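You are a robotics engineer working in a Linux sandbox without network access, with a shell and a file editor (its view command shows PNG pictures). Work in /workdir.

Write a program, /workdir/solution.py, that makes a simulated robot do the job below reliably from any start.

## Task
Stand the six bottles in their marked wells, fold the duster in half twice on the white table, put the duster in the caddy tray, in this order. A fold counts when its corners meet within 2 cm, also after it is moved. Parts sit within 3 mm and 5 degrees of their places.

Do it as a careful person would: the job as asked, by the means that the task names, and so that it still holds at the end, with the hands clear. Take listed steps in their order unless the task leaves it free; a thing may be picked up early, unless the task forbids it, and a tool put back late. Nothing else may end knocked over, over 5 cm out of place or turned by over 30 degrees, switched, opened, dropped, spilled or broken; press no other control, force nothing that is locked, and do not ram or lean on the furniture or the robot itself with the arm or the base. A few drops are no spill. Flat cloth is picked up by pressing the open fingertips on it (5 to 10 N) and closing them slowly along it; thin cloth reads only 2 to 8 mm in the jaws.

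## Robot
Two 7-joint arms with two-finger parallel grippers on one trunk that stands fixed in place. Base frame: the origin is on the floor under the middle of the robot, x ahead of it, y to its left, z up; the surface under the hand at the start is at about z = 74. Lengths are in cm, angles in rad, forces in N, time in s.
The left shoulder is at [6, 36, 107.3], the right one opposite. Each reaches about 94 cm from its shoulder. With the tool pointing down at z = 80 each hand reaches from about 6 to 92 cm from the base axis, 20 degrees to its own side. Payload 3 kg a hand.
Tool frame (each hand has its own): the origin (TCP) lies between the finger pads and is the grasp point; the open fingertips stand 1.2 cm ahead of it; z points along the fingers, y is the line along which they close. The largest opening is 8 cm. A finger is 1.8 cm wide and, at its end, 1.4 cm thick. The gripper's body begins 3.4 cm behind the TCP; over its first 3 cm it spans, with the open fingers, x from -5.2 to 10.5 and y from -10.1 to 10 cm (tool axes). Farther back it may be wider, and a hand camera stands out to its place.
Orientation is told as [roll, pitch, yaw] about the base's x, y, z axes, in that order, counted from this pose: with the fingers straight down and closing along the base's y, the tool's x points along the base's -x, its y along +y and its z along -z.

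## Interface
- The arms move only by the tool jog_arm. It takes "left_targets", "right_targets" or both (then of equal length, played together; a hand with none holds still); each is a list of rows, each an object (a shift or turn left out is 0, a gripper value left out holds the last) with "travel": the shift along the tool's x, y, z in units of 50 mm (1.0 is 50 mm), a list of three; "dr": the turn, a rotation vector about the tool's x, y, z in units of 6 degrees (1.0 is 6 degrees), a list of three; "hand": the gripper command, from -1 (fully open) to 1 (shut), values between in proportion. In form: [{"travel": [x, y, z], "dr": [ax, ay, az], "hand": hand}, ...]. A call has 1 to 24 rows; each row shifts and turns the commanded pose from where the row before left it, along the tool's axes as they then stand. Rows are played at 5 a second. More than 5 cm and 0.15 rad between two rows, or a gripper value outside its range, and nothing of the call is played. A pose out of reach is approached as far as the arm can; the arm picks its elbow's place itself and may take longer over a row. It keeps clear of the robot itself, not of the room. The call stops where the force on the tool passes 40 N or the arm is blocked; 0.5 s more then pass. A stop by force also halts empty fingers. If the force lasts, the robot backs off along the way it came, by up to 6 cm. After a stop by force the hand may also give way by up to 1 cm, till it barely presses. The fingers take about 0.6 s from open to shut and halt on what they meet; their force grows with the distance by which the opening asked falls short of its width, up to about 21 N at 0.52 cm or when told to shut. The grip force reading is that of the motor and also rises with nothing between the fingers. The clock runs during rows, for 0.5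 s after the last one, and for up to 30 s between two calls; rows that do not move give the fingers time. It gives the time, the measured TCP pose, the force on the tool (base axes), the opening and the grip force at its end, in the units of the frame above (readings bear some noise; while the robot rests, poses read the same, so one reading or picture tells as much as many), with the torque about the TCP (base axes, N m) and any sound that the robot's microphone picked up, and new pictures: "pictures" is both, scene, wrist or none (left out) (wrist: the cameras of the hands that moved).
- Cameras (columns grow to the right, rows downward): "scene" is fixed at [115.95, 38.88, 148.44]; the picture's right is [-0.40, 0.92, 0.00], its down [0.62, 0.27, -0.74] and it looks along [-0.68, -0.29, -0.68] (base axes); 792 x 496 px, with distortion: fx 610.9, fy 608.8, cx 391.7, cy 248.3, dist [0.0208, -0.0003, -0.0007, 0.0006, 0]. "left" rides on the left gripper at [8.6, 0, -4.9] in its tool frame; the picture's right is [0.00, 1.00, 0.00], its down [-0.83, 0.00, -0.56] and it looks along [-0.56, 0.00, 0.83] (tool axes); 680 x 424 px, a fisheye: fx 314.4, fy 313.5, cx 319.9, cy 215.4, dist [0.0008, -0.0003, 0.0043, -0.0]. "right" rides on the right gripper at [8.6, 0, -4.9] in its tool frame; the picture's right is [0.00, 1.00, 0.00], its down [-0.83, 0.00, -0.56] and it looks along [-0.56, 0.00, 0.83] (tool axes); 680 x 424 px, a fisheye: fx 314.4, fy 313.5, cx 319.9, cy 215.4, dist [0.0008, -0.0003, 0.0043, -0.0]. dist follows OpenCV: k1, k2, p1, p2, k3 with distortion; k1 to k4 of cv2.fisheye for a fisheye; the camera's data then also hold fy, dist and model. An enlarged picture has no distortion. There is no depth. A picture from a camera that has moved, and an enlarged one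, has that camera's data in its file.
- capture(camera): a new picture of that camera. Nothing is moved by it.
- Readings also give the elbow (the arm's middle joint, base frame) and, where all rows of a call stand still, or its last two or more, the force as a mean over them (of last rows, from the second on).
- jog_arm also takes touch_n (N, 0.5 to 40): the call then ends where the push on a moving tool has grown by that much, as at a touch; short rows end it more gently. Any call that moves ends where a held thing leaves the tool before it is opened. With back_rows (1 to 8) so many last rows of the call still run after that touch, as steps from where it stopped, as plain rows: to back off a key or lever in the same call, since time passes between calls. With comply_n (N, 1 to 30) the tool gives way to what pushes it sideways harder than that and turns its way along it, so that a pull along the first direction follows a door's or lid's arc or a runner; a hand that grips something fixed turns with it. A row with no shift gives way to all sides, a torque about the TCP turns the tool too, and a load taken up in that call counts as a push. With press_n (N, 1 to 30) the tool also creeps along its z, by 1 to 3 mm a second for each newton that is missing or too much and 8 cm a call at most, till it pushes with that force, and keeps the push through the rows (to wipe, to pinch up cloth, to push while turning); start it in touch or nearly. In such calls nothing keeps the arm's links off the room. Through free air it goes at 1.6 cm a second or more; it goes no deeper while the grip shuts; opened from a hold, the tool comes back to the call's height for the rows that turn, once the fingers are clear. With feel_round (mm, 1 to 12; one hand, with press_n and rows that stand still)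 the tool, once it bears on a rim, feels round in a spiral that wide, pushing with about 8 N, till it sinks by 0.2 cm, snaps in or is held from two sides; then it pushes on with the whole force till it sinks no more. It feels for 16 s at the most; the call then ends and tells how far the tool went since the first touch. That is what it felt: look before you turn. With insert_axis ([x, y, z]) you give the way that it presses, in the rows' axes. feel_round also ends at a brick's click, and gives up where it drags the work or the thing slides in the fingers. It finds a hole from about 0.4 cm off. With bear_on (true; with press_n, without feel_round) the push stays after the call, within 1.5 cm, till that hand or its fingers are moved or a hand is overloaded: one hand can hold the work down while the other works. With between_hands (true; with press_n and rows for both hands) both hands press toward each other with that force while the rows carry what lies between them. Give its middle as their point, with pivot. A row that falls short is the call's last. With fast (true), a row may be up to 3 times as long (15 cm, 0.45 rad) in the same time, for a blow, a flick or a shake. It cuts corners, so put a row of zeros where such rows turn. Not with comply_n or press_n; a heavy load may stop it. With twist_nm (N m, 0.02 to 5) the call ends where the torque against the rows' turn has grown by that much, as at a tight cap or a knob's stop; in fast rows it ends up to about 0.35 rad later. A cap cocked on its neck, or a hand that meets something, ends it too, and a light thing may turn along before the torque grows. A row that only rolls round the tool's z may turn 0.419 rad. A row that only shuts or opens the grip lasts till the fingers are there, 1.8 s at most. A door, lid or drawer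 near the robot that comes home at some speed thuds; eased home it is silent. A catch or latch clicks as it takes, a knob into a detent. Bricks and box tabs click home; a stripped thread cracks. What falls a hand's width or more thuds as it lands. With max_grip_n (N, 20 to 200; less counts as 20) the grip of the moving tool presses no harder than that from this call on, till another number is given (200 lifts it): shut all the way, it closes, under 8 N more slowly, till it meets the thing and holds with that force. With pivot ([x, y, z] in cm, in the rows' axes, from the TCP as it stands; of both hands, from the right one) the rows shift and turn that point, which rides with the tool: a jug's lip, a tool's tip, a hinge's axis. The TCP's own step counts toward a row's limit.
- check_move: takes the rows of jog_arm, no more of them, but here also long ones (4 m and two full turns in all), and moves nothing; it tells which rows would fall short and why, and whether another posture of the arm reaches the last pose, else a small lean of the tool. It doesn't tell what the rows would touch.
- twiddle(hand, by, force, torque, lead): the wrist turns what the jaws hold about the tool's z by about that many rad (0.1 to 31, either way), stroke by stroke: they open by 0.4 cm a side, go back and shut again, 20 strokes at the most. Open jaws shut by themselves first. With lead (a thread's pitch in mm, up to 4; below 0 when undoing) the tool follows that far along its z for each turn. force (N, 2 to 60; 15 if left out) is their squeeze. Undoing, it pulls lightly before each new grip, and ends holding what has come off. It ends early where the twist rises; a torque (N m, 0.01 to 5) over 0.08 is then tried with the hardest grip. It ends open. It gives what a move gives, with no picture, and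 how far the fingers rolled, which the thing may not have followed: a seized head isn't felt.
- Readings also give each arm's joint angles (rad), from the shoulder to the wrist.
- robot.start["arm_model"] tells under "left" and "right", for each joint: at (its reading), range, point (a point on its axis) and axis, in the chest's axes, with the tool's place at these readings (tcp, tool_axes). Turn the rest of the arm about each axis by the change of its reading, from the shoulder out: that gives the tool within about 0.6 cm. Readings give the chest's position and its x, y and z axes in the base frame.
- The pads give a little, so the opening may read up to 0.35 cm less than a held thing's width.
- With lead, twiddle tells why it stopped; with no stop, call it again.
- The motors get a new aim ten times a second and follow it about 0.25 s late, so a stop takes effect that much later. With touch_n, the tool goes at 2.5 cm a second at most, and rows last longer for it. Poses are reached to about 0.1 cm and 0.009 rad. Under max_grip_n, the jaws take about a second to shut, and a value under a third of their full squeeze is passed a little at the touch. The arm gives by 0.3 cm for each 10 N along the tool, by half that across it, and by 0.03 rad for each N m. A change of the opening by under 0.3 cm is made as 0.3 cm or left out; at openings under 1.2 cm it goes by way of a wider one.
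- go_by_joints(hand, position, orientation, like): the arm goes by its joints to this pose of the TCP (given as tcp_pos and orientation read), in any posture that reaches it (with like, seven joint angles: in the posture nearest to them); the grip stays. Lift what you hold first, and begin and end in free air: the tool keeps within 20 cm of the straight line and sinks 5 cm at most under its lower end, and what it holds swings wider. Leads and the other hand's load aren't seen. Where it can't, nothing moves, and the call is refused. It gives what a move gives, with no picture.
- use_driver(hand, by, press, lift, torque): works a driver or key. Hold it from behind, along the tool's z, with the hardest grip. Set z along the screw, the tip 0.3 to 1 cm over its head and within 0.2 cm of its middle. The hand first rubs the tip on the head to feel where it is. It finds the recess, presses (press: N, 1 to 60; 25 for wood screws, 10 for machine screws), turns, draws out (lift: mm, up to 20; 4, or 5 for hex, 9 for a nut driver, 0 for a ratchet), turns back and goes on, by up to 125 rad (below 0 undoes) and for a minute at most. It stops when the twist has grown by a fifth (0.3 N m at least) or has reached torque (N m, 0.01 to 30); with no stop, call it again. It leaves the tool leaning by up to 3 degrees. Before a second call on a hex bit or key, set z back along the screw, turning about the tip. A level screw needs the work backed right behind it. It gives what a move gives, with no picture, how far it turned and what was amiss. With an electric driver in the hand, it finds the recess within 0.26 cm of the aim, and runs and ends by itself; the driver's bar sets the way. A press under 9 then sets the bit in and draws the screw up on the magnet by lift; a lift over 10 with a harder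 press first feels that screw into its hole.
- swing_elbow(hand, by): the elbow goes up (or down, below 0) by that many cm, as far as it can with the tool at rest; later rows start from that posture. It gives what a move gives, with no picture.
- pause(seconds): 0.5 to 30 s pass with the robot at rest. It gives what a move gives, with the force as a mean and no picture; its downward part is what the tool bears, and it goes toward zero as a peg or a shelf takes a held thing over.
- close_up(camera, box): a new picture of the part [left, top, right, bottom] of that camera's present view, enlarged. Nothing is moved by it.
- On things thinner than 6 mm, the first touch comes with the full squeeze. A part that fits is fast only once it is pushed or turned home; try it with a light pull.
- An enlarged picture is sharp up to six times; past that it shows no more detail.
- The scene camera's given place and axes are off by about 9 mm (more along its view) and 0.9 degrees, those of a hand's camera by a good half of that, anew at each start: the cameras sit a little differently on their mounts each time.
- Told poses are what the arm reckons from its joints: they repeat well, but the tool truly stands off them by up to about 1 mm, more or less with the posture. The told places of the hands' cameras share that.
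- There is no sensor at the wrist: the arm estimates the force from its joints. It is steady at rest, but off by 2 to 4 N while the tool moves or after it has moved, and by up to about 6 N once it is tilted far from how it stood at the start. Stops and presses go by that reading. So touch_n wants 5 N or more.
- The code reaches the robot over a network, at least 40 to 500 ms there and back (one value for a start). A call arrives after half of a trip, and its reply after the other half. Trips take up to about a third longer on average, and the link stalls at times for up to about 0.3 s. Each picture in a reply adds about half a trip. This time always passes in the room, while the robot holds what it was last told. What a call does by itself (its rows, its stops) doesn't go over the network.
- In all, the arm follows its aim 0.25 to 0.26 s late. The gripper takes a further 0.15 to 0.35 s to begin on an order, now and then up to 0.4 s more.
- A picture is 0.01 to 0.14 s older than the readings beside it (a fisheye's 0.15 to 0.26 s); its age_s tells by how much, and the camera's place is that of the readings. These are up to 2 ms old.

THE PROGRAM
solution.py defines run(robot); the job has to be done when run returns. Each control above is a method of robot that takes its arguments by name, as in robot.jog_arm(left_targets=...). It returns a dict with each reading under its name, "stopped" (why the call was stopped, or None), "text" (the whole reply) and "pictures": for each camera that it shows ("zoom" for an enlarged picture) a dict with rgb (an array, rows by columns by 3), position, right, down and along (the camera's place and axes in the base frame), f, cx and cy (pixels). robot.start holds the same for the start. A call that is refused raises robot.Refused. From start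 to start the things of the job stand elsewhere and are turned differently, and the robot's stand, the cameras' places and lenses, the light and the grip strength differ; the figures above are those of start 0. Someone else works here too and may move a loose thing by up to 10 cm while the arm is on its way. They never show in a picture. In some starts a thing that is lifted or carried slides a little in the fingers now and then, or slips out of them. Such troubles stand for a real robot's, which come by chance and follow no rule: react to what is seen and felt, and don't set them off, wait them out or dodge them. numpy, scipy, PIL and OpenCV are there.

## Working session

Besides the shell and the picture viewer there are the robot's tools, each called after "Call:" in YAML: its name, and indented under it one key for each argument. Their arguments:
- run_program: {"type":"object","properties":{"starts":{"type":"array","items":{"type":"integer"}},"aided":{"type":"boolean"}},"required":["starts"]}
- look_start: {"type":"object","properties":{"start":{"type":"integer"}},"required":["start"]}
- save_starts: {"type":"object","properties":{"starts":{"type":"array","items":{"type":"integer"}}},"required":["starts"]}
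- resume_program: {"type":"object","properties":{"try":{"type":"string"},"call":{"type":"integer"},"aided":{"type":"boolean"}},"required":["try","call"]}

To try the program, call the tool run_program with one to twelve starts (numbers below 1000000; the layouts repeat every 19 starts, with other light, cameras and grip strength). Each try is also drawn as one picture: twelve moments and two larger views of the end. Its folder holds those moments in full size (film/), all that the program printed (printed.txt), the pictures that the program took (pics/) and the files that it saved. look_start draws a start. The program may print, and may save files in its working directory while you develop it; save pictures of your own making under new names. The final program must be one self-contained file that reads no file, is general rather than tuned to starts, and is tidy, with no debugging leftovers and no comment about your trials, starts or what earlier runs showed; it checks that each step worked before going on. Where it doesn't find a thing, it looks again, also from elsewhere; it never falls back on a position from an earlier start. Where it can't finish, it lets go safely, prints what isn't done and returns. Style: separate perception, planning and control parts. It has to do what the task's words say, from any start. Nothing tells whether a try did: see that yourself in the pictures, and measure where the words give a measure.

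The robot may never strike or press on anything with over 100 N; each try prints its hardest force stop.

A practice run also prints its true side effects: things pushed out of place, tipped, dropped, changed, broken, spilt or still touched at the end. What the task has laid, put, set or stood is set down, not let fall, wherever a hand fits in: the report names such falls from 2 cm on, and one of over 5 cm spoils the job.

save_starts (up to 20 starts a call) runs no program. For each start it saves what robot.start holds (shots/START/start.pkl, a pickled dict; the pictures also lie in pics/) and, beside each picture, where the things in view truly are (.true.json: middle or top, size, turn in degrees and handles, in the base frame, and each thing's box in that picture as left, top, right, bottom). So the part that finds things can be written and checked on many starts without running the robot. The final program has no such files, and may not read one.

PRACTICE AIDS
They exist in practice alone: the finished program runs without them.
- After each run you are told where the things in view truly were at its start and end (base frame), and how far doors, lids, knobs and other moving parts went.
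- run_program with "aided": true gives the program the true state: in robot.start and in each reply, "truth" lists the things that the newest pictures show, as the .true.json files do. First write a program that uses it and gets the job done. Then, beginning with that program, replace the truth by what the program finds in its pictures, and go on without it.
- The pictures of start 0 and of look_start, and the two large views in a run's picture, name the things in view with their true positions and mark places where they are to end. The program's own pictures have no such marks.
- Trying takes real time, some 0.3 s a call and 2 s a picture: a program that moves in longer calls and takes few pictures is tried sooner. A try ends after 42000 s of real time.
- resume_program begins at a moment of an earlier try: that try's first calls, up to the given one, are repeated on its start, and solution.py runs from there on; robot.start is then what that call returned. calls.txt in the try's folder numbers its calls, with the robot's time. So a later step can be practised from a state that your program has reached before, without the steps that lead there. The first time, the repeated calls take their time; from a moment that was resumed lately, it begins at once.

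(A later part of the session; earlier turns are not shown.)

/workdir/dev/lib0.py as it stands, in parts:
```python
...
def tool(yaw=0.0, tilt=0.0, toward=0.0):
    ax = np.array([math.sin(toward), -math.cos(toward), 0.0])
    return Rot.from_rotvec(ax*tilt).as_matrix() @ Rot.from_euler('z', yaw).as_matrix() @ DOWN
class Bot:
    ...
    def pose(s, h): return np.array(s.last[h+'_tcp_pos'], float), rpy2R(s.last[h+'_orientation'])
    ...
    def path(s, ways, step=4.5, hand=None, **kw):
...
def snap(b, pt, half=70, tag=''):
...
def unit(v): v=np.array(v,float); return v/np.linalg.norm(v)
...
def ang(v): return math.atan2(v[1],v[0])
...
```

```bash
cd /workdir; cat dev/e8.py; echo ======; cat dev/e9.py; echo =====; cat solution.py | tail -30; ls runs/020_start0 runs/016_start0; cat runs/016_start0/printed.txt | cut -c1-250; cat shots/0/pics/*scene*.true.json 2>/dev/null | head -c 3000; ls shots/0 shots/0/pics
```

```text
def run(robot):
    b = Bot(robot); r=robot.capture(camera='scene'); b.sc=r['pictures']['scene']; T = truth(r)
    A,B,C,D=[v3(c,0) for c in T['duster']['own_corners']]
    L=(A+B)/2; Rr=(C+D)/2; v=unit(L-Rr); u=np.array([v[1],-v[0],0]); yaw=ang(u)
    M=(L+Rr)/2+u*OFF; h='left'; R=tool(yaw); E=L+u*OFF; E2=Rr+u*OFF
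    b.path({'right':[([45,-38,112],tool(0))],'left':[(v3(E,84),R)]},hand=hv(DD+1.3))
    plow(b,h,E,-v,R,DD)
    snap(b,v3(M,76),100,'closed')
    S=b.pose(h)[0]; rad=np.linalg.norm(E-E2)/2-DD; Mid=v3(M,S[2])
    arc=lambda t: Mid+v*rad*math.cos(t)+np.array([0,0,1])*((rad+1)*math.sin(t)+1.2*t/math.pi)
    b.path({h:[(arc(t),R) for t in np.linspace(0,math.pi/2,9)[1:]]})
    snap(b,v3(M,80),100,'top')
    b.path({h:[(arc(t),R) for t in np.linspace(math.pi/2,math.pi,9)[1:]]}); b.say('down',[h])
    snap(b,v3(M,76),100,'down')
    b.jog(**{h+'_targets':closing(b,h,0,7,5,-v*3.0)})
    snap(b,v3(M,76),100,'open')
    b.path({h:[(b.pose(h)[0]+[0,0,6],R),(v3(M+v*-3,92),R)]},step=2.5)
    snap(b,v3(M,76),100,'end'); r=robot.capture(camera='scene'); spread(r)
    wrist(b,h,'end')
======
def run(robot):
    b = Bot(robot); r=robot.capture(camera='scene'); b.sc=r['pictures']['scene']; T = truth(r)
    A,B,C,D=[v3(c,0) for c in T['duster']['own_corners']]
    L=(A+B)/2; Rr=(C+D)/2; v=unit(L-Rr); u=np.array([v[1],-v[0],0]); yaw=ang(u)
    M=(L+Rr)/2+u*OFF; h='left'; R=tool(yaw); E=L+u*OFF; E2=Rr+u*OFF
    b.path({'right':[([45,-38,112],tool(0))],'left':[(v3(E,84),R)]},hand=hv(DD+1.3))
    plow(b,h,E,-v,R,DD)
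    S=b.pose(h)[0]; Lf=29.7-DD; Z=75.2
    print('off',(S-L)@u,(S-L)@v)
    R=tool(0); X=67; Y=12
    b.path({h:[(v3(S-v*4,Z+12),tool(yaw)),(v3(S-v*14,Z+Lf+1.5),tool(yaw)),([X,Y+2,Z+Lf+1.5],R)]},step=3)
    b.jog(left_targets=[{}]*3)
    snap(b,[X,Y,85],130,'hang')
    b.path({h:[([X,Y+1,Z+Lf-0.5],R),([X,Y-4,Z+Lf-3],R),([X,Y-17,Z+Lf-15],R)]},step=2)
    b.jog(left_targets=[{}]*2)
    snap(b,[X,Y-8,78],110,'half'); wrist(b,h,'half')
    r=robot.capture(camera='scene'); A,B,C,D=[v3(c,0) for c in truth(r)['duster']['own_corners']]
    K=(C+D)/2; G=K+[OFF,-DD,0]
    b.path({h:[(v3(G+[0,-6,0],Z+7.5),R),(v3(G+[0,-2,0],Z+4),R),(v3(G,Z+1.6),R)]},step=1.5); b.say('down',[h])
    snap(b,[X,Y-8,76],90,'down')
    b.jog(**{h+'_targets':closing(b,h,0,6,4,[0,2.0,0])})
    b.path({h:[(b.pose(h)[0]+[0,0,6],R),([X,Y-8,92],R)]},step=3)
    snap(b,[X,Y-8,76],90,'end'); r=robot.capture(camera='scene'); spread(r)
    wrist(b,h,'end')
=====
def run(robot):
    b = Bot(robot); r=robot.capture(camera='scene'); b.sc=r['pictures']['scene']; T = truth(r)
    A,B,C,D=[v3(c,0) for c in T['duster']['own_corners']]
    L=(A+B)/2; Rr=(C+D)/2; v=unit(L-Rr); u=np.array([v[1],-v[0],0]); yaw=ang(u)
    M=(L+Rr)/2+u*OFF+v*SH; h='left'; R=tool(yaw)
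    b.path({'right':[([45,-38,112],tool(0))],'left':[(v3(M,84)+[0,6,0],R)]},hand=hv(W))
    g=pinch(b,h,M,R,W,F,n=N,z0=75.8)
    snap(b,v3(M,76),90,'closed')
    b.path({h:[(v3(M,91),R),(v3(M-v*6,91),R)]},step=2); b.say('top',[h])
    snap(b,v3(M,82),110,'top')
    b.path({h:[(v3(M-v*5,87),R),(v3(M+v*3,80),R),(v3(M+v*8,76.6),R)]},step=2)
    b.jog(**{h+'_targets':[{'hand':hv(W)}]})
    b.path({h:[(b.pose(h)[0]+[0,0,8],R)]},step=3)
    snap(b,v3(M,76),90,'end'); r=robot.capture(camera='scene'); spread(r)
    if not TR: return
    c=v3(np.mean(truth(r)['duster']['own_corners'],axis=0),0)
    E=c+v*14.3+u*OFF      # crease edge
    G=E-v*1.5; W2=7.5
    b.path({h:[(v3(G,80),R),(v3(G,76.0),R)]},hand=hv(W2))
    b.jog(**{h+'_targets':[{}]*4},press_n=8); b.say('press',[h])
    b.jog(**{h+'_targets':closing(b,h,W2,0,8,-v*W2/2)+[{'hand':1}]*2},press_n=8); b.say('closed',[h])
    snap(b,v3(M,76),90,'closed')
    G=b.pose(h)[0]
    b.path({h:[(v3(G-v*3,82),R),(v3(G-v*9,92),R)]},step=2); b.say('top',[h])
    snap(b,v3(M,82),110,'top')
    R=tool(-math.pi/2); y=0.9+7.3-OFF
    b.path({h:[(v3(G-v*9,95),R),([31,y,94],R),([32,y,88],R),([40,y,81],R),([45,y,77.3],R)]},step=2.5)
    b.jog(**{h+'_targets':[{'hand':hv(5)}]})
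    b.path({h:[(b.pose(h)[0]+[0,0,15],R)]},step=3)
    snap(b,[40,0,78],80,'end'); r=robot.capture(camera='scene'); spread(r)
runs/016_start0:
calls.txt
film
film.png
pics
printed.txt
sheet.png
solution.py

runs/020_start0:
calls.txt
film
film.png
pics
printed.txt
sheet.png
solution.py
press left 151.4 [66.97, -0.22, 75.43] [-0.002, -0.007, -0.11] F [-2.2, 1.0, 13.6] gap 5.54 0.4
STOP stopped in row 5 (left hand): the held thing left the tool; the comman
closed left 155.0 [67.06, -0.35, 75.48] [-0.002, -0.012, -0.107] F [1.2, -0.1, 1.1] gap 2.03 0.1
closed corners [[63.0, 13.4, 74.1], [62.7, 13.3, 74.4], [59.5, -12.2, 74.2], [60.2, -12.4, 74.1]] top 76.8 open 0.45 {'centre': [68.4, -0.2, 74.4]}
top left 158.1 [66.05, -6.04, 90.91] [0.002, -0.002, -0.106] F [-1.2, 0.0, 0.3] gap 2.03 0.2
top corners [[63.0, 13.5, 74.1], [62.7, 13.4, 74.4], [59.5, -12.2, 74.2], [60.2, -12.4, 74.1]] top 76.5 open 0.46 {'centre': [68.4, -0.2, 74.4]}
end corners [[63.0, 13.5, 74.1], [62.7, 13.4, 74.4], [59.5, -12.2, 74.2], [60.2, -12.4, 74.1]] top 76.5 open 0.46 {'centre': [68.4, -0.2, 74.4]}
 AB 0.4 CD 0.7 AD 26.1 BC 25.8 AC 25.9 BD 25.9
press left 167.5 [68.32, 12.66, 75.39] [-0.009, -0.005, -0.108] F [-1.2, -0.6, 4.6] gap 7.54 0.2
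closed left 170.1 [67.98, 9.0, 75.42] [-0.003, 0.0, -0.108] F [1.8, 2.4, 7.4] gap 0.62 13.4
closed corners [[64.0, 11.8, 74.1], [63.7, 11.9, 75.4], [59.5, -12.2, 74.2], [60.2, -12.4, 74.1]] top 76.8 open 0.42 {'centre': [68.4, -0.8, 74.5]}
top left 173.1 [66.86, -0.01, 91.55] [0.004, 0.002, -0.115] F [0.7, 0.1, -1.4] gap 0.61 12.6
top corners [[62.7, 2.6, 90.0], [62.5, 3.0, 91.0], [59.4, -12.4, 74.2], [60.1, -12.6, 74.1]] top 92.9 open 0.27 {'centre': [67.9, -3.7, 80.3]}
end corners [[47.8, 7.3, 74.9], [47.7, 7.9, 75.2], [47.3, 7.8, 74.7], [47.8, 7.6, 74.7]] top 76.9 open 0.27 {'centre': [40.4, 1.2, 75.1]}
 AB 0.7 CD 0.5 AD 0.4 BC 0.6 AC 0.7 BD 0.6
{"time_s": 0.0, "things": [{"name": "wood oil bottle", "centre": [63.5, 20.4, 78.3], "size": [3.6, 3.6, 8.6], "yaw": 177.0, "tilt": 0, "foot_top_z": [74.0, 82.6], "box": [424, 305, 450, 359]}, {"name": "door cleaner bottle", "centre": [69.1, 19.8, 78.3], "size": [3.2, 3.2, 8.6], "yaw": -100.0, "tilt": 0, "foot_top_z": [74.0, 82.6], "box": [406, 333, 431, 386]}, {"name": "navy paint bottle", "centre": [30.7, 20.5, 77.8], "size": [2.9, 2.9, 7.6], "yaw": 26.0, "tilt": 0, "foot_top_z": [74.0, 81.6], "box": [494, 181, 513, 223]}, {"name": "grey paint bottle", "centre": [79.6, 19.3, 77.8], "size": [2.6, 2.6, 7.6], "yaw": -15.0, "tilt": 0, "foot_top_z": [74.0, 81.6], "box": [372, 398, 394, 446]}, {"name": "cherry stain bottle", "centre": [54.0, 21.7, 78.0], "size": [2.4, 2.4, 8.1], "yaw": 157.0, "tilt": 0, "foot_top_z": [74.0, 82.1], "box": [458, 268, 476, 313]}, {"name": "wood glue bottle", "centre": [48.1, 24.3, 78.3], "size": [2.1, 2.1, 8.6], "yaw": 165.0, "tilt": 0, "foot_top_z": [74.0, 82.6], "box": [486, 246, 503, 292]}, {"name": "duster", "centre": [71.2, -0.4, 74.1], "corners": [[54.8, -13.7, 74.1], [84.4, -16.8, 74.2], [87.3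, 12.7, 74.1], [58.2, 15.8, 74.2]], "top_z": 74.4, "own_corners": [[87.3, 12.7, 74.1], [58.2, 15.8, 74.2], [54.8, -13.7, 74.1], [84.4, -16.8, 74.2]], "lies_open": 1.0, "box": [142, 250, 421, 469]}, {"name": "white table", "top": [84.0, -6.0, 74.0], "size": [123.0, 66.0], "yaw": -180.0}, {"name": "caddy tray", "top": [39.5, 0.9, 74.6], "size": [24.8, 20.0], "yaw": -180.0}, {"name": "leaflet", "centre": [51.8, -27.9, 87.3], "size": [42.0, 19.3, 26.5], "yaw": 176.0, "tilt": 0, "foot_top_z": [74.0, 100.5], "box": [39, 30, 321, 314]}, {"name": "care caddy", "centre": [39.5, 3.3, 75.5], "size": [26.4, 26.6, 3.0], "yaw": -180.0, "tilt": 0, "foot_top_z": [74.0, 77.0], "box": [295, 156, 490, 293]}]}shots/0:
pics
start.pkl

shots/0/pics:
000_left.json
000_left.png
000_left.true.json
000_right.json
000_right.png
000_right.true.json
000_scene.json
000_scene.png
000_scene.true.json
```

View /workdir/start0/pics/000_scene.png

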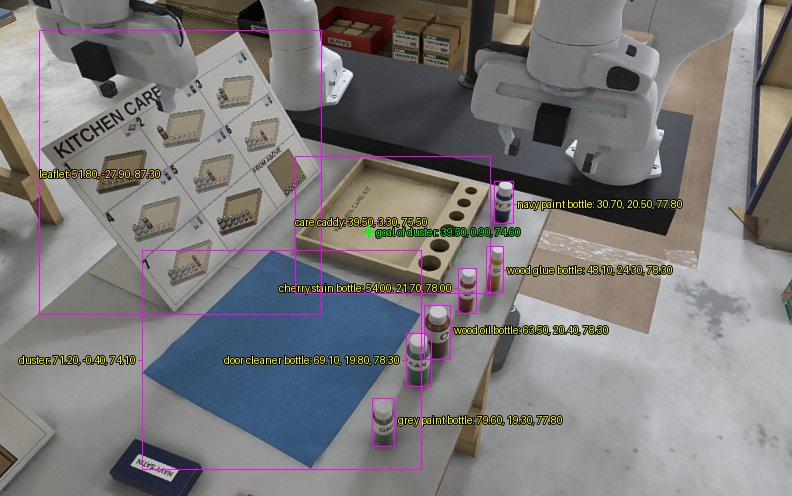

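View /workdir/runs/020_start0/sheet.png

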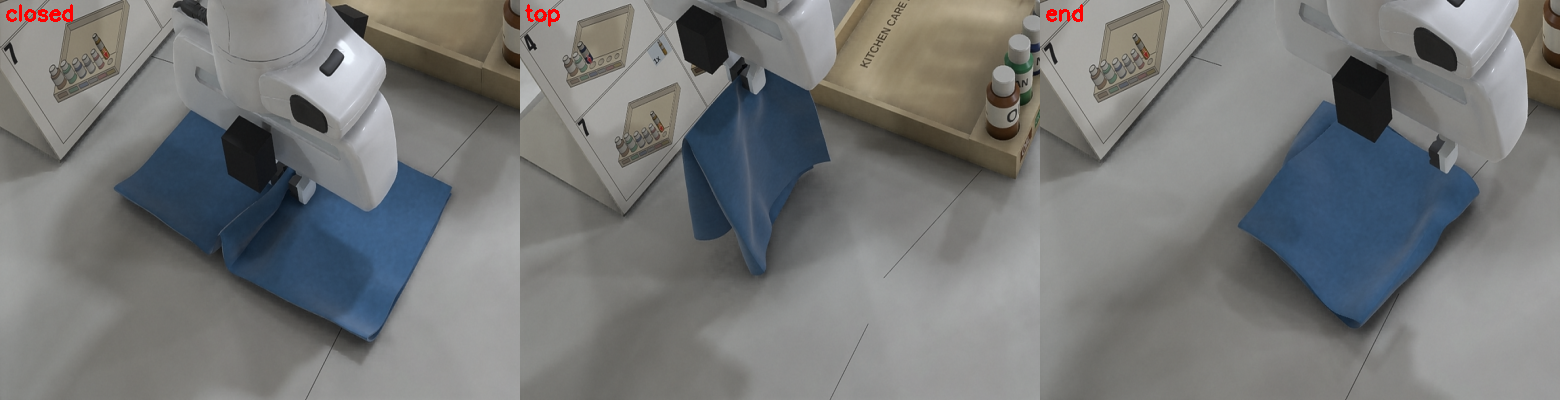

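```bash
cd /workdir; cat > dev/e10.py <<'EOF'
def run(robot):
    b = Bot(robot)
    side={'left':1,'right':-1}
    def test(tag,C,d,tl,tr,seps):
        # d: direction from right hand to left hand
        d=unit(d); a=ang(d)
        yl=a-math.pi; yr=a
        yl=(yl+4.3)%(2*math.pi)-4.3; yr=(yr+2.3)%(2*math.pi)-2.3
        R={'left':tool(yl,tl,a+math.pi),'right':tool(yr,tr,a)}
        for s in seps:
            G={h:np.array(C)+d*side[h]*s/2 for h in side}
            b.path({h:[(G[h],R[h])] for h in side})
            print(tag,'sep',s,[ (h,np.round(b.pose(h)[0]-G[h],1).tolist(), round(Rot.from_matrix(b.pose(h)[1].T@R[h]).magnitude(),2)) for h in side], b.last['stopped'], b.last['text'][-200:] if max(np.linalg.norm(b.pose(h)[0]-G[h]) for h in side)>0.5 else '')
        snap(b,np.array(C)+[0,0,10],200,tag)
        G={h:np.array(C)+d*side[h]*12 for h in side}
        b.path({h:[(G[h],R[h])] for h in side})
    b.path({'left':[([68,22,104],tool(-math.pi/2))],'right':[([68,-10,106],tool(math.pi/2))]})
    test('A0.3',[68,3,92],[0,1,0],0.3,0.3,[24,14,12,10,8])
    test('A0.5',[68,3,92],[0,1,0],0.5,0.5,[24,10,8,6])
    test('D0.35',[66,3,92],[-1,1,0],0.45,0.25,[24,14,12,10,8])
    test('B',[64,3,92],[-1,0.15,0],0.6,0.1,[24,14,12,10,8])
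EOF
cat dev/lib0.py dev/e10.py > solution.py; sed -n 1,200p runs/006_start0/calls.txt | tail -4
```

```text
65 103.9 s jog_arm
66 105.2 s jog_arm
67 107.5 s jog_arm
68 108.5 s jog_arm
```

Call:
resume_program:
  try: "006_start0"
  call: 68
  aided: true

```text
start 0: the program ran to its end; ended at 140 s after 29 calls; force stops 0; side effects: none; picture: runs/021_start0/film.png
truly, at the start (base frame, cm): wood oil bottle middle [63.5, 20.4, 78.3], turned 177.0 degrees; door cleaner bottle middle [69.1, 19.8, 78.3], turned -100.0 degrees; navy paint bottle middle [30.7, 20.5, 77.8], turned 26.0 degrees; grey paint bottle middle [79.6, 19.3, 77.8], turned -15.0 degrees; cherry stain bottle middle [54.0, 21.7, 78.0], turned 157.0 degrees; wood glue bottle middle [48.1, 24.3, 78.3], turned 165.0 degrees; duster middle [71.2, -0.4, 74.1], its own corners [[87.3, 12.7, 74.1], [58.2, 15.8, 74.2], [54.8, -13.7, 74.1], [84.4, -16.8, 74.2]], 100% lying open; white table top [84.0, -6.0, 74.0], turned -180.0 degrees; caddy tray top [39.5, 0.9, 74.6], turned -180.0 degrees; leaflet middle [51.8, -27.9, 87.3], turned 176.0 degrees; care caddy middle [39.5, 3.3, 75.5], turned -180.0 degrees
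truly, at the end (base frame, cm): wood oil bottle middle [49.6, 13.7, 78.9], turned 177.0 degrees; door cleaner bottle middle [45.0, 13.8, 78.9], turned -100.0 degrees; navy paint bottle middle [40.7, 13.8, 78.4], turned 26.0 degrees; grey paint bottle middle [36.6, 13.7, 78.4], turned -15.0 degrees; cherry stain bottle middle [32.6, 13.9, 78.6], turned 156.0 degrees; wood glue bottle middle [28.8, 13.9, 78.9], turned 165.0 degrees; duster middle [71.2, -0.4, 74.1], its own corners [[87.3, 12.7, 74.1], [58.2, 15.8, 74.2], [54.8, -13.7, 74.1], [84.4, -16.8, 74.2]], 100% lying open; white table top [84.0, -6.0, 74.0], turned -180.0 degrees; caddy tray top [39.5, 0.9, 74.6], turned -180.0 degrees; care caddy middle [39.5, 3.3, 75.5], turned -180.0 degrees; paint sample block middle [95.7, -4.5, 74.9], turned -87.0 degrees; brown mailer right inner wall middle [96.8, 11.2, 74.1], turned to 0.0 degrees (shut 90.0, open 0.0); brown mailer right wall top middle [100.5, 11.2, 74.1], turned to 0.0 degrees (shut 90.0, open 0.0); leaflet middle [51.8, -27.9, 87.3], turned 176.0 degrees; brown mailer right back ear middle [105.5, 2.3, 74.1], turned to 0.0 degrees (shut 90.0, open 0.0); brown mailer right outer wall middle [104.2, 11.2, 74.1], turned to -0.0 degrees (shut 90.0, open 0.0)
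truly, parts that move: brown mailer right inner wall turns from 90 (shut) to 0 (open) degrees: 0 at the start, 0 to 0 on the way, 0 at the end; brown mailer right wall top turns from 90 (shut) to 0 (open) degrees: 0 at the start, 0 to 0 on the way, 0 at the end; brown mailer right outer wall turns from 90 (shut) to 0 (open) degrees: -0 at the start, -0 to -0 on the way, -0 at the end; brown mailer right front ear turns from 90 (shut) to 0 (open) degrees: -0 at the start, -0 to -0 on the way, -0 at the end; brown mailer right back ear turns from 90 (shut) to 0 (open) degrees: 0 at the start, 0 to 0 on the way, 0 at the end; brown mailer right lid wing turns from 90 (shut) to 0 (open) degrees: 0 at the start, 0 to 0 on the way, 0 at the end
], 0.01)] None e tool's z of: [1.92, -0.349]
right joints allow a turn about the tool's z of: [0.0, -2.967]
chest position: [0.01, -0.0, 107.29]
chest axes: [[1.0, 0.0, 0.0], [0.0, 1.0, 0.0001], [0.0, -0.0001, 1.0]]
A0.3 sep 8 [('left', [0.1, 1.8, -0.0], 0.01), ('right', [0.0, -0.1, -0.1], 0.0)] None s z of: [1.92, -0.524]
right joints allow a turn about the tool's z of: [0.0, -2.967]
chest position: [0.02, -0.0, 107.29]
chest axes: [[1.0, 0.0, -0.0001], [0.0, 1.0, 0.0001], [0.0001, -0.0001, 1.0]]
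A0.3 corners [[87.3, 12.7, 74.1], [58.2, 15.8, 74.2], [54.8, -13.7, 74.1], [84.4, -16.8, 74.2]] top 74.4 open 1.0 {'centre': [71.2, -0.4, 74.1]}
A0.5 sep 24 [('left', [0.1, 0.0, 0.0], 0.0), ('right', [-0.0, -0.1, -0.0], 0.0)] None 
A0.5 sep 10 [('left', [-0.0, -0.0, -0.1], 0.0), ('right', [-0.0, 0.1, 0.0], 0.0)] None 
A0.5 sep 8 [('left', [-0.0, 0.0, 0.0], 0.01), ('right', [-0.0, 0.0, -0.0], 0.0)] None 
A0.5 sep 6 [('left', [-0.0, -0.0, 0.0], 0.0), ('right', [-0.0, 0.0, 0.0], 0.01)] None 
A0.5 corners [[87.3, 12.7, 74.1], [58.2, 15.8, 74.2], [54.8, -13.7, 74.1], [84.4, -16.8, 74.2]] top 74.4 open 1.0 {'centre': [71.2, -0.4, 74.1]}
D0.35 sep 24 [('left', [0.0, 0.0, -0.0], 0.0), ('right', [0.1, -0.1, -0.1], 0.01)] None 
D0.35 sep 14 [('left', [0.1, -0.1, -0.0], 0.01), ('right', [-0.1, 0.0, 0.0], 0.01)] None 
D0.35 sep 12 [('left', [-0.0, 0.1, -0.0], 0.01), ('right', [0.0, -0.0, 0.0], 0.0)] None 
D0.35 sep 10 [('left', [-0.1, -0.0, 0.0], 0.01), ('right', [0.0, 0.1, -0.0], 0.0)] None 
D0.35 sep 8 [('left', [0.0, 0.0, -0.0], 0.01), ('right', [-0.0, -0.1, 0.1], 0.01)] None 
D0.35 corners [[87.3, 12.7, 74.1], [58.2, 15.8, 74.2], [54.8, -13.7, 74.1], [84.4, -16.8, 74.2]] top 74.4 open 1.0 {'centre': [71.2, -0.4, 74.1]}
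B sep 24 [('left', [0.0, -0.1, 0.0], 0.0), ('right', [-0.2, -0.7, -0.0], 0.06)] None 36, -2.443]
right joints allow a turn about the tool's z of: [4.538, -1.222]
chest position: [-0.02, -0.01, 107.29]
chest axes: [[1.0, 0.0001, 0.0002], [-0.0001, 1.0, 0.0002], [-0.0002, -0.0002, 1.0]]
B sep 14 [('left', [0.1, 0.0, -0.0], 0.0), ('right', [-0.0, 0.0, -0.0], 0.0)] None 
B sep 12 [('left', [-0.1, 0.0, 0.1], 0.0), ('right', [-0.0, 0.1, 0.0], 0.01)] None 
B sep 10 [('left', [0.0, -0.0, -0.1], 0.01), ('right', [0.0, 0.0, -0.0], 0.0)] None 
B sep 8 [('left', [-0.1, -0.1, 0.0], 0.01), ('right', [-0.0, -0.1, 0.0], 0.0)] None 
B corners [[87.3, 12.7, 74.1], [58.2, 15.8, 74.2], [54.8, -13.7, 74.1], [84.4, -16.8, 74.2]] top 74.4 open 1.0 {'centre': [71.2, -0.4, 74.1]}
```

```bash
cd /workdir; grep -E "sep" runs/021_start0/printed.txt | cut -c1-130
```

```text
A0.3 sep 24 [('left', [-0.0, -0.1, 0.0], 0.01), ('right', [-0.1, 0.0, -0.0], 0.01)] None 
A0.3 sep 14 [('left', [-0.1, -0.0, 0.0], 0.0), ('right', [-0.1, 0.1, 0.0], 0.0)] None 
A0.3 sep 12 [('left', [0.0, 0.1, -0.0], 0.01), ('right', [-0.0, -0.1, 0.1], 0.0)] None 
A0.3 sep 10 [('left', [0.1, 0.7, -0.0], 0.01), ('right', [0.0, 0.0, -0.0], 0.01)] None e tool's z of: [1.92, -0.349]
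A0.3 sep 8 [('left', [0.1, 1.8, -0.0], 0.01), ('right', [0.0, -0.1, -0.1], 0.0)] None s z of: [1.92, -0.524]
A0.5 sep 24 [('left', [0.1, 0.0, 0.0], 0.0), ('right', [-0.0, -0.1, -0.0], 0.0)] None 
A0.5 sep 10 [('left', [-0.0, -0.0, -0.1], 0.0), ('right', [-0.0, 0.1, 0.0], 0.0)] None 
A0.5 sep 8 [('left', [-0.0, 0.0, 0.0], 0.01), ('right', [-0.0, 0.0, -0.0], 0.0)] None 
A0.5 sep 6 [('left', [-0.0, -0.0, 0.0], 0.0), ('right', [-0.0, 0.0, 0.0], 0.01)] None 
D0.35 sep 24 [('left', [0.0, 0.0, -0.0], 0.0), ('right', [0.1, -0.1, -0.1], 0.01)] None 
D0.35 sep 14 [('left', [0.1, -0.1, -0.0], 0.01), ('right', [-0.1, 0.0, 0.0], 0.01)] None 
D0.35 sep 12 [('left', [-0.0, 0.1, -0.0], 0.01), ('right', [0.0, -0.0, 0.0], 0.0)] None 
D0.35 sep 10 [('left', [-0.1, -0.0, 0.0], 0.01), ('right', [0.0, 0.1, -0.0], 0.0)] None 
D0.35 sep 8 [('left', [0.0, 0.0, -0.0], 0.01), ('right', [-0.0, -0.1, 0.1], 0.01)] None 
B sep 24 [('left', [0.0, -0.1, 0.0], 0.0), ('right', [-0.2, -0.7, -0.0], 0.06)] None 36, -2.443]
B sep 14 [('left', [0.1, 0.0, -0.0], 0.0), ('right', [-0.0, 0.0, -0.0], 0.0)] None 
B sep 12 [('left', [-0.1, 0.0, 0.1], 0.0), ('right', [-0.0, 0.1, 0.0], 0.01)] None 
B sep 10 [('left', [0.0, -0.0, -0.1], 0.01), ('right', [0.0, 0.0, -0.0], 0.0)] None 
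B sep 8 [('left', [-0.1, -0.1, 0.0], 0.01), ('right', [-0.0, -0.1, 0.0], 0.0)] None 
```

View /workdir/runs/021_start0/sheet.png

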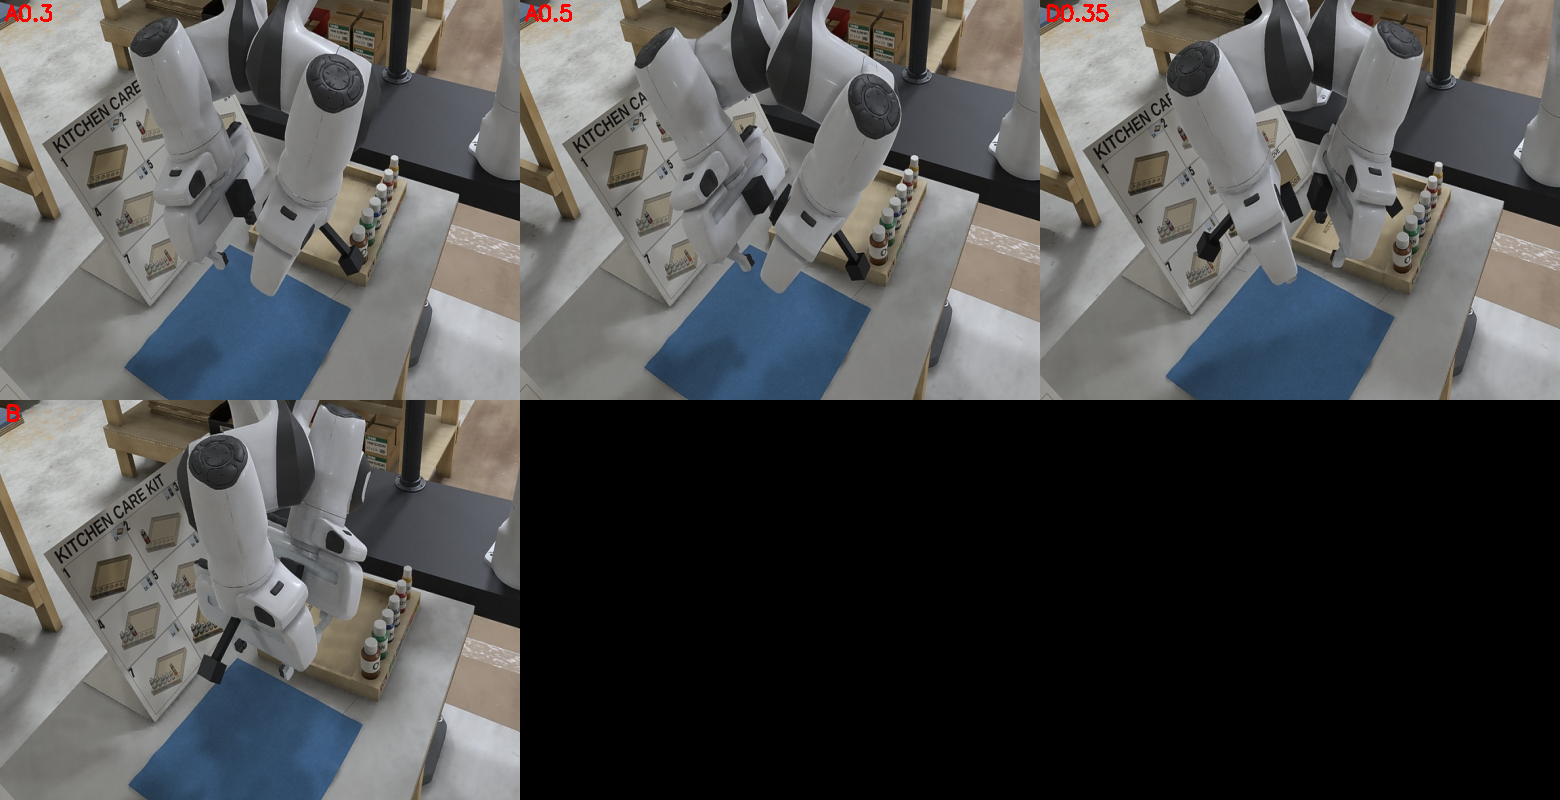

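```bash
cd /workdir; cat > dev/e10.py <<'EOF'
def run(robot):
    b = Bot(robot)
    side={'left':1,'right':-1}
    def go(tag,C,d,tl,tr,s):
        d=unit(d); a=ang(d)
        R={'left':tool(a-math.pi,tl,a+math.pi),'right':tool(a,tr,a)}
        G={h:np.array(C)+d*side[h]*s/2 for h in side}
        b.path({h:[(G[h],R[h])] for h in side})
        print(tag,C,'sep',s,[ (h,np.round(b.pose(h)[0]-G[h],1).tolist(), round(Rot.from_matrix(b.pose(h)[1].T@R[h]).magnitude(),2)) for h in side], b.last['stopped'], b.last['left_elbow'], b.last['right_elbow'], b.last['left_joint angles'], b.last['right_joint angles'])
    b.path({'left':[([68,22,104],tool(-math.pi/2))],'right':[([60,-10,106],tool(0))]})
    X=[1,0,0]
    go('a',[63.4,7,92],[1,1,0],0.28,0.08,22)
    go('b',[63.4,7,80],X,0.28,0.08,14)
    go('b',[63.4,7,78],X,0.28,0.08,10.5)
    snap(b,[63,7,90],200,'b')
    go('b',[63.4,-3,78],X,0.28,0.08,10.5)
    go('b',[63.4,-9,78],X,0.28,0.08,10.5)
    go('b',[63.4,17,86],X,0.28,0.08,10.5)
    go('b',[63.4,25,92],X,0.28,0.08,10.5)
    go('t',[39.5,18,92],X,0.28,0.08,10.5)
    snap(b,[40,17,100],200,'t')
    go('t',[39.5,4,84],X,0.28,0.08,10.5)
    go('t',[39.5,-6,80],X,0.28,0.08,10.5)
    go('t',[39.5,-16,90],X,0.28,0.08,10.5)
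    snap(b,[40,-16,100],200,'t')
EOF
cat dev/lib0.py dev/e10.py > solution.py
```

```text
(no output)
```

Call:
resume_program:
  try: "006_start0"
  call: 68
  aided: true

```text
start 0: the program ran to its end; ended at 128 s after 16 calls; force stops 0; side effects: none; picture: runs/022_start0/film.png
truly, at the start (base frame, cm): wood oil bottle middle [63.5, 20.4, 78.3], turned 177.0 degrees; door cleaner bottle middle [69.1, 19.8, 78.3], turned -100.0 degrees; navy paint bottle middle [30.7, 20.5, 77.8], turned 26.0 degrees; grey paint bottle middle [79.6, 19.3, 77.8], turned -15.0 degrees; cherry stain bottle middle [54.0, 21.7, 78.0], turned 157.0 degrees; wood glue bottle middle [48.1, 24.3, 78.3], turned 165.0 degrees; duster middle [71.2, -0.4, 74.1], its own corners [[87.3, 12.7, 74.1], [58.2, 15.8, 74.2], [54.8, -13.7, 74.1], [84.4, -16.8, 74.2]], 100% lying open; white table top [84.0, -6.0, 74.0], turned -180.0 degrees; caddy tray top [39.5, 0.9, 74.6], turned -180.0 degrees; leaflet middle [51.8, -27.9, 87.3], turned 176.0 degrees; care caddy middle [39.5, 3.3, 75.5], turned -180.0 degrees
truly, at the end (base frame, cm): wood oil bottle middle [49.6, 13.7, 78.9], turned 177.0 degrees; door cleaner bottle middle [45.0, 13.8, 78.9], turned -100.0 degrees; navy paint bottle middle [40.7, 13.8, 78.4], turned 26.0 degrees; grey paint bottle middle [36.6, 13.7, 78.4], turned -15.0 degrees; cherry stain bottle middle [32.6, 13.9, 78.6], turned 156.0 degrees; wood glue bottle middle [28.8, 13.9, 78.9], turned 165.0 degrees; duster middle [71.2, -0.4, 74.1], its own corners [[87.3, 12.7, 74.1], [58.2, 15.8, 74.2], [54.8, -13.7, 74.1], [84.4, -16.8, 74.2]], 100% lying open; white table top [84.0, -6.0, 74.0], turned -180.0 degrees; caddy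 tray top [39.5, 0.9, 74.6], turned -180.0 degrees; care caddy middle [39.5, 3.3, 75.5], turned -180.0 degrees; leaflet middle [51.8, -27.9, 87.3], turned 176.0 degrees; paint sample block middle [95.7, -4.5, 74.9], turned -87.0 degrees; brown mailer right inner wall middle [96.8, 11.2, 74.1], turned to 0.0 degrees (shut 90.0, open 0.0); brown mailer right wall top middle [100.5, 11.2, 74.1], turned to 0.0 degrees (shut 90.0, open 0.0)
truly, parts that move: brown mailer right inner wall turns from 90 (shut) to 0 (open) degrees: 0 at the start, 0 to 0 on the way, 0 at the end; brown mailer right wall top turns from 90 (shut) to 0 (open) degrees: 0 at the start, 0 to 0 on the way, 0 at the end; brown mailer right outer wall turns from 90 (shut) to 0 (open) degrees: -0 at the start, -0 to -0 on the way, -0 at the end; brown mailer right front ear turns from 90 (shut) to 0 (open) degrees: -0 at the start, -0 to -0 on the way, -0 at the end; brown mailer right back ear turns from 90 (shut) to 0 (open) degrees: 0 at the start, 0 to 0 on the way, 0 at the end
1.241, -2.655] [0.588, 0.646, 0.103, 1.848, -0.183, 0.586, 0.644]
b corners [[87.3, 12.7, 74.1], [58.2, 15.8, 74.2], [54.8, -13.7, 74.1], [84.4, -16.8, 74.2]] top 74.4 open 1.0 {'centre': [71.2, -0.4, 74.1]}
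b [63.4, -3, 78] sep 10.5 [('left', [2.0, 13.2, 7.2], 0.36), ('right', [-1.1, 6.2, 3.0], 0.13)] None [32.19, 22.6, 121.5] [27.09, -21.68, 127.78] [-2.581, -0.876, 2.824, 1.314, 0.442, 1.241, -2.66] [0.567, 0.639, 0.093, 1.894, -0.173, 0.546, 0.656]
b [63.4, -9, 78] sep 10.5 [('left', [1.7, 17.1, 6.3], 0.32), ('right', [-0.8, 9.9, 2.3], 0.1)] None [32.1, 21.42, 120.41] [27.19, -22.41, 128.1] [-2.539, -0.916, 2.796, 1.274, 0.471, 1.253, -2.679] [0.545, 0.627, 0.08, 1.939, -0.169, 0.513, 0.653]
b [63.4, 17, 86] sep 10.5 [('left', [1.3, -6.9, -1.2], 0.24), ('right', [-0.8, -15.6, -5.4], 0.1)] None [31.49, 21.22, 121.3] [27.2, -22.22, 128.0] [-2.505, -0.892, 2.728, 1.325, 0.492, 1.264, -2.793] [0.552, 0.628, 0.082, 1.925, -0.169, 0.524, 0.658]
b [63.4, 25, 92] sep 10.5 [('left', [1.1, -12.4, -6.1], 0.2), ('right', [-0.7, -21.8, -10.5], 0.09)] None [30.81, 20.7, 122.09] [26.89, -21.58, 127.81] [-2.445, -0.874, 2.613, 1.375, 0.552, 1.29, -2.897] [0.576, 0.637, 0.082, 1.881, -0.166, 0.562, 0.686]
t [39.5, 18, 92] sep 10.5 [('left', [21.9, -4.7, -5.2], 0.17), ('right', [20.0, -12.7, -9.0], 0.08)] None [28.4, 20.11, 124.91] [25.1, -21.3, 129.31] [-2.358, -0.78, 2.559, 1.546, 0.553, 1.241, -2.951] [0.627, 0.578, 0.087, 1.937, -0.169, 0.569, 0.756]
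t corners [[87.3, 12.7, 74.1], [58.2, 15.8, 74.2], [54.8, -13.7, 74.1], [84.4, -16.8, 74.2]] top 74.4 open 1.0 {'centre': [71.2, -0.4, 74.1]}
t [39.5, 4, 84] sep 10.5 [('left', [20.0, 8.6, 2.5], 0.16), ('right', [16.6, 1.2, -0.8], 0.07)] None [26.8, 18.82, 125.69] [23.51, -21.49, 130.72] [-2.265, -0.759, 2.491, 1.63, 0.593, 1.211, -2.979] [0.66, 0.517, 0.086, 2.04, -0.175, 0.531, 0.815]
t [39.5, -6, 80] sep 10.5 [('left', [15.0, 14.0, 4.9], 0.11), ('right', [11.8, 7.9, 2.3], 0.05)] None [23.51, 16.3, 126.6] [21.4, -22.81, 132.89] [-2.094, -0.731, 2.442, 1.759, 0.653, 1.148, -2.979] [0.677, 0.417, 0.075, 2.25, -0.192, 0.419, 0.866]
t [39.5, -16, 90] sep 10.5 [('left', [13.5, 21.5, -4.5], 0.11), ('right', [10.1, 15.4, -6.6], 0.04)] None [22.39, 15.81, 127.0] [19.9, -24.42, 134.51] [-2.046, -0.714, 2.442, 1.77, 0.651, 1.147, -2.944] [0.661, 0.332, 0.075, 2.358, -0.185, 0.394, 0.859]
t corners [[87.3, 12.7, 74.1], [58.2, 15.8, 74.2], [54.8, -13.7, 74.1], [84.4, -16.8, 74.2]] top 74.4 open 1.0 {'centre': [71.2, -0.4, 74.1]}
```

```bash
cd /workdir; grep -E "sep" runs/022_start0/printed.txt | cut -c1-300
```

```text
a [63.4, 7, 92] sep 22 [('left', [0.1, -0.0, -0.0], 0.01), ('right', [-0.0, 0.1, 0.0], 0.01)] None [29.1, 20.69, 124.6] [22.43, -27.72, 134.3] [-2.358, -0.812, 2.41, 1.436, 0.766, 1.328, -2.475] [0.34, 0.349, 0.284, 2.054, -0.138, 0.675, -0.082]
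b [63.4, 7, 80] sep 14 [('left', [0.5, 3.9, 6.0], 0.39), ('right', [-0.2, -2.7, 3.9], 0.25)] None [32.09, 23.0, 121.98] [26.0, -22.4, 129.2] [-2.592, -0.86, 2.822, 1.323, 0.445, 1.248, -2.635] [0.553, 0.583, 0.131, 1.902, -0.187, 0.597, 0.557]
b [63.4, 7, 78] sep 10.5 [('left', [2.0, 3.6, 7.5], 0.37), ('right', [-1.4, -1.7, 3.9], 0.17)] None [32.2, 22.8, 121.8] [26.82, -21.1, 127.6] [-2.587, -0.867, 2.824, 1.323, 0.442, 1.241, -2.655] [0.588, 0.646, 0.103, 1.848, -0.183, 0.586, 0.644]
b [63.4, -3, 78] sep 10.5 [('left', [2.0, 13.2, 7.2], 0.36), ('right', [-1.1, 6.2, 3.0], 0.13)] None [32.19, 22.6, 121.5] [27.09, -21.68, 127.78] [-2.581, -0.876, 2.824, 1.314, 0.442, 1.241, -2.66] [0.567, 0.639, 0.093, 1.894, -0.173, 0.546, 0.656]
b [63.4, -9, 78] sep 10.5 [('left', [1.7, 17.1, 6.3], 0.32), ('right', [-0.8, 9.9, 2.3], 0.1)] None [32.1, 21.42, 120.41] [27.19, -22.41, 128.1] [-2.539, -0.916, 2.796, 1.274, 0.471, 1.253, -2.679] [0.545, 0.627, 0.08, 1.939, -0.169, 0.513, 0.653]
b [63.4, 17, 86] sep 10.5 [('left', [1.3, -6.9, -1.2], 0.24), ('right', [-0.8, -15.6, -5.4], 0.1)] None [31.49, 21.22, 121.3] [27.2, -22.22, 128.0] [-2.505, -0.892, 2.728, 1.325, 0.492, 1.264, -2.793] [0.552, 0.628, 0.082, 1.925, -0.169, 0.524, 0.658]
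b [63.4, 25, 92] sep 10.5 [('left', [1.1, -12.4, -6.1], 0.2), ('right', [-0.7, -21.8, -10.5], 0.09)] None [30.81, 20.7, 122.09] [26.89, -21.58, 127.81] [-2.445, -0.874, 2.613, 1.375, 0.552, 1.29, -2.897] [0.576, 0.637, 0.082, 1.881, -0.166, 0.562, 0.686]
t [39.5, 18, 92] sep 10.5 [('left', [21.9, -4.7, -5.2], 0.17), ('right', [20.0, -12.7, -9.0], 0.08)] None [28.4, 20.11, 124.91] [25.1, -21.3, 129.31] [-2.358, -0.78, 2.559, 1.546, 0.553, 1.241, -2.951] [0.627, 0.578, 0.087, 1.937, -0.169, 0.569, 0.756]
t [39.5, 4, 84] sep 10.5 [('left', [20.0, 8.6, 2.5], 0.16), ('right', [16.6, 1.2, -0.8], 0.07)] None [26.8, 18.82, 125.69] [23.51, -21.49, 130.72] [-2.265, -0.759, 2.491, 1.63, 0.593, 1.211, -2.979] [0.66, 0.517, 0.086, 2.04, -0.175, 0.531, 0.815]
t [39.5, -6, 80] sep 10.5 [('left', [15.0, 14.0, 4.9], 0.11), ('right', [11.8, 7.9, 2.3], 0.05)] None [23.51, 16.3, 126.6] [21.4, -22.81, 132.89] [-2.094, -0.731, 2.442, 1.759, 0.653, 1.148, -2.979] [0.677, 0.417, 0.075, 2.25, -0.192, 0.419, 0.866]
t [39.5, -16, 90] sep 10.5 [('left', [13.5, 21.5, -4.5], 0.11), ('right', [10.1, 15.4, -6.6], 0.04)] None [22.39, 15.81, 127.0] [19.9, -24.42, 134.51] [-2.046, -0.714, 2.442, 1.77, 0.651, 1.147, -2.944] [0.661, 0.332, 0.075, 2.358, -0.185, 0.394, 0.859]
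```

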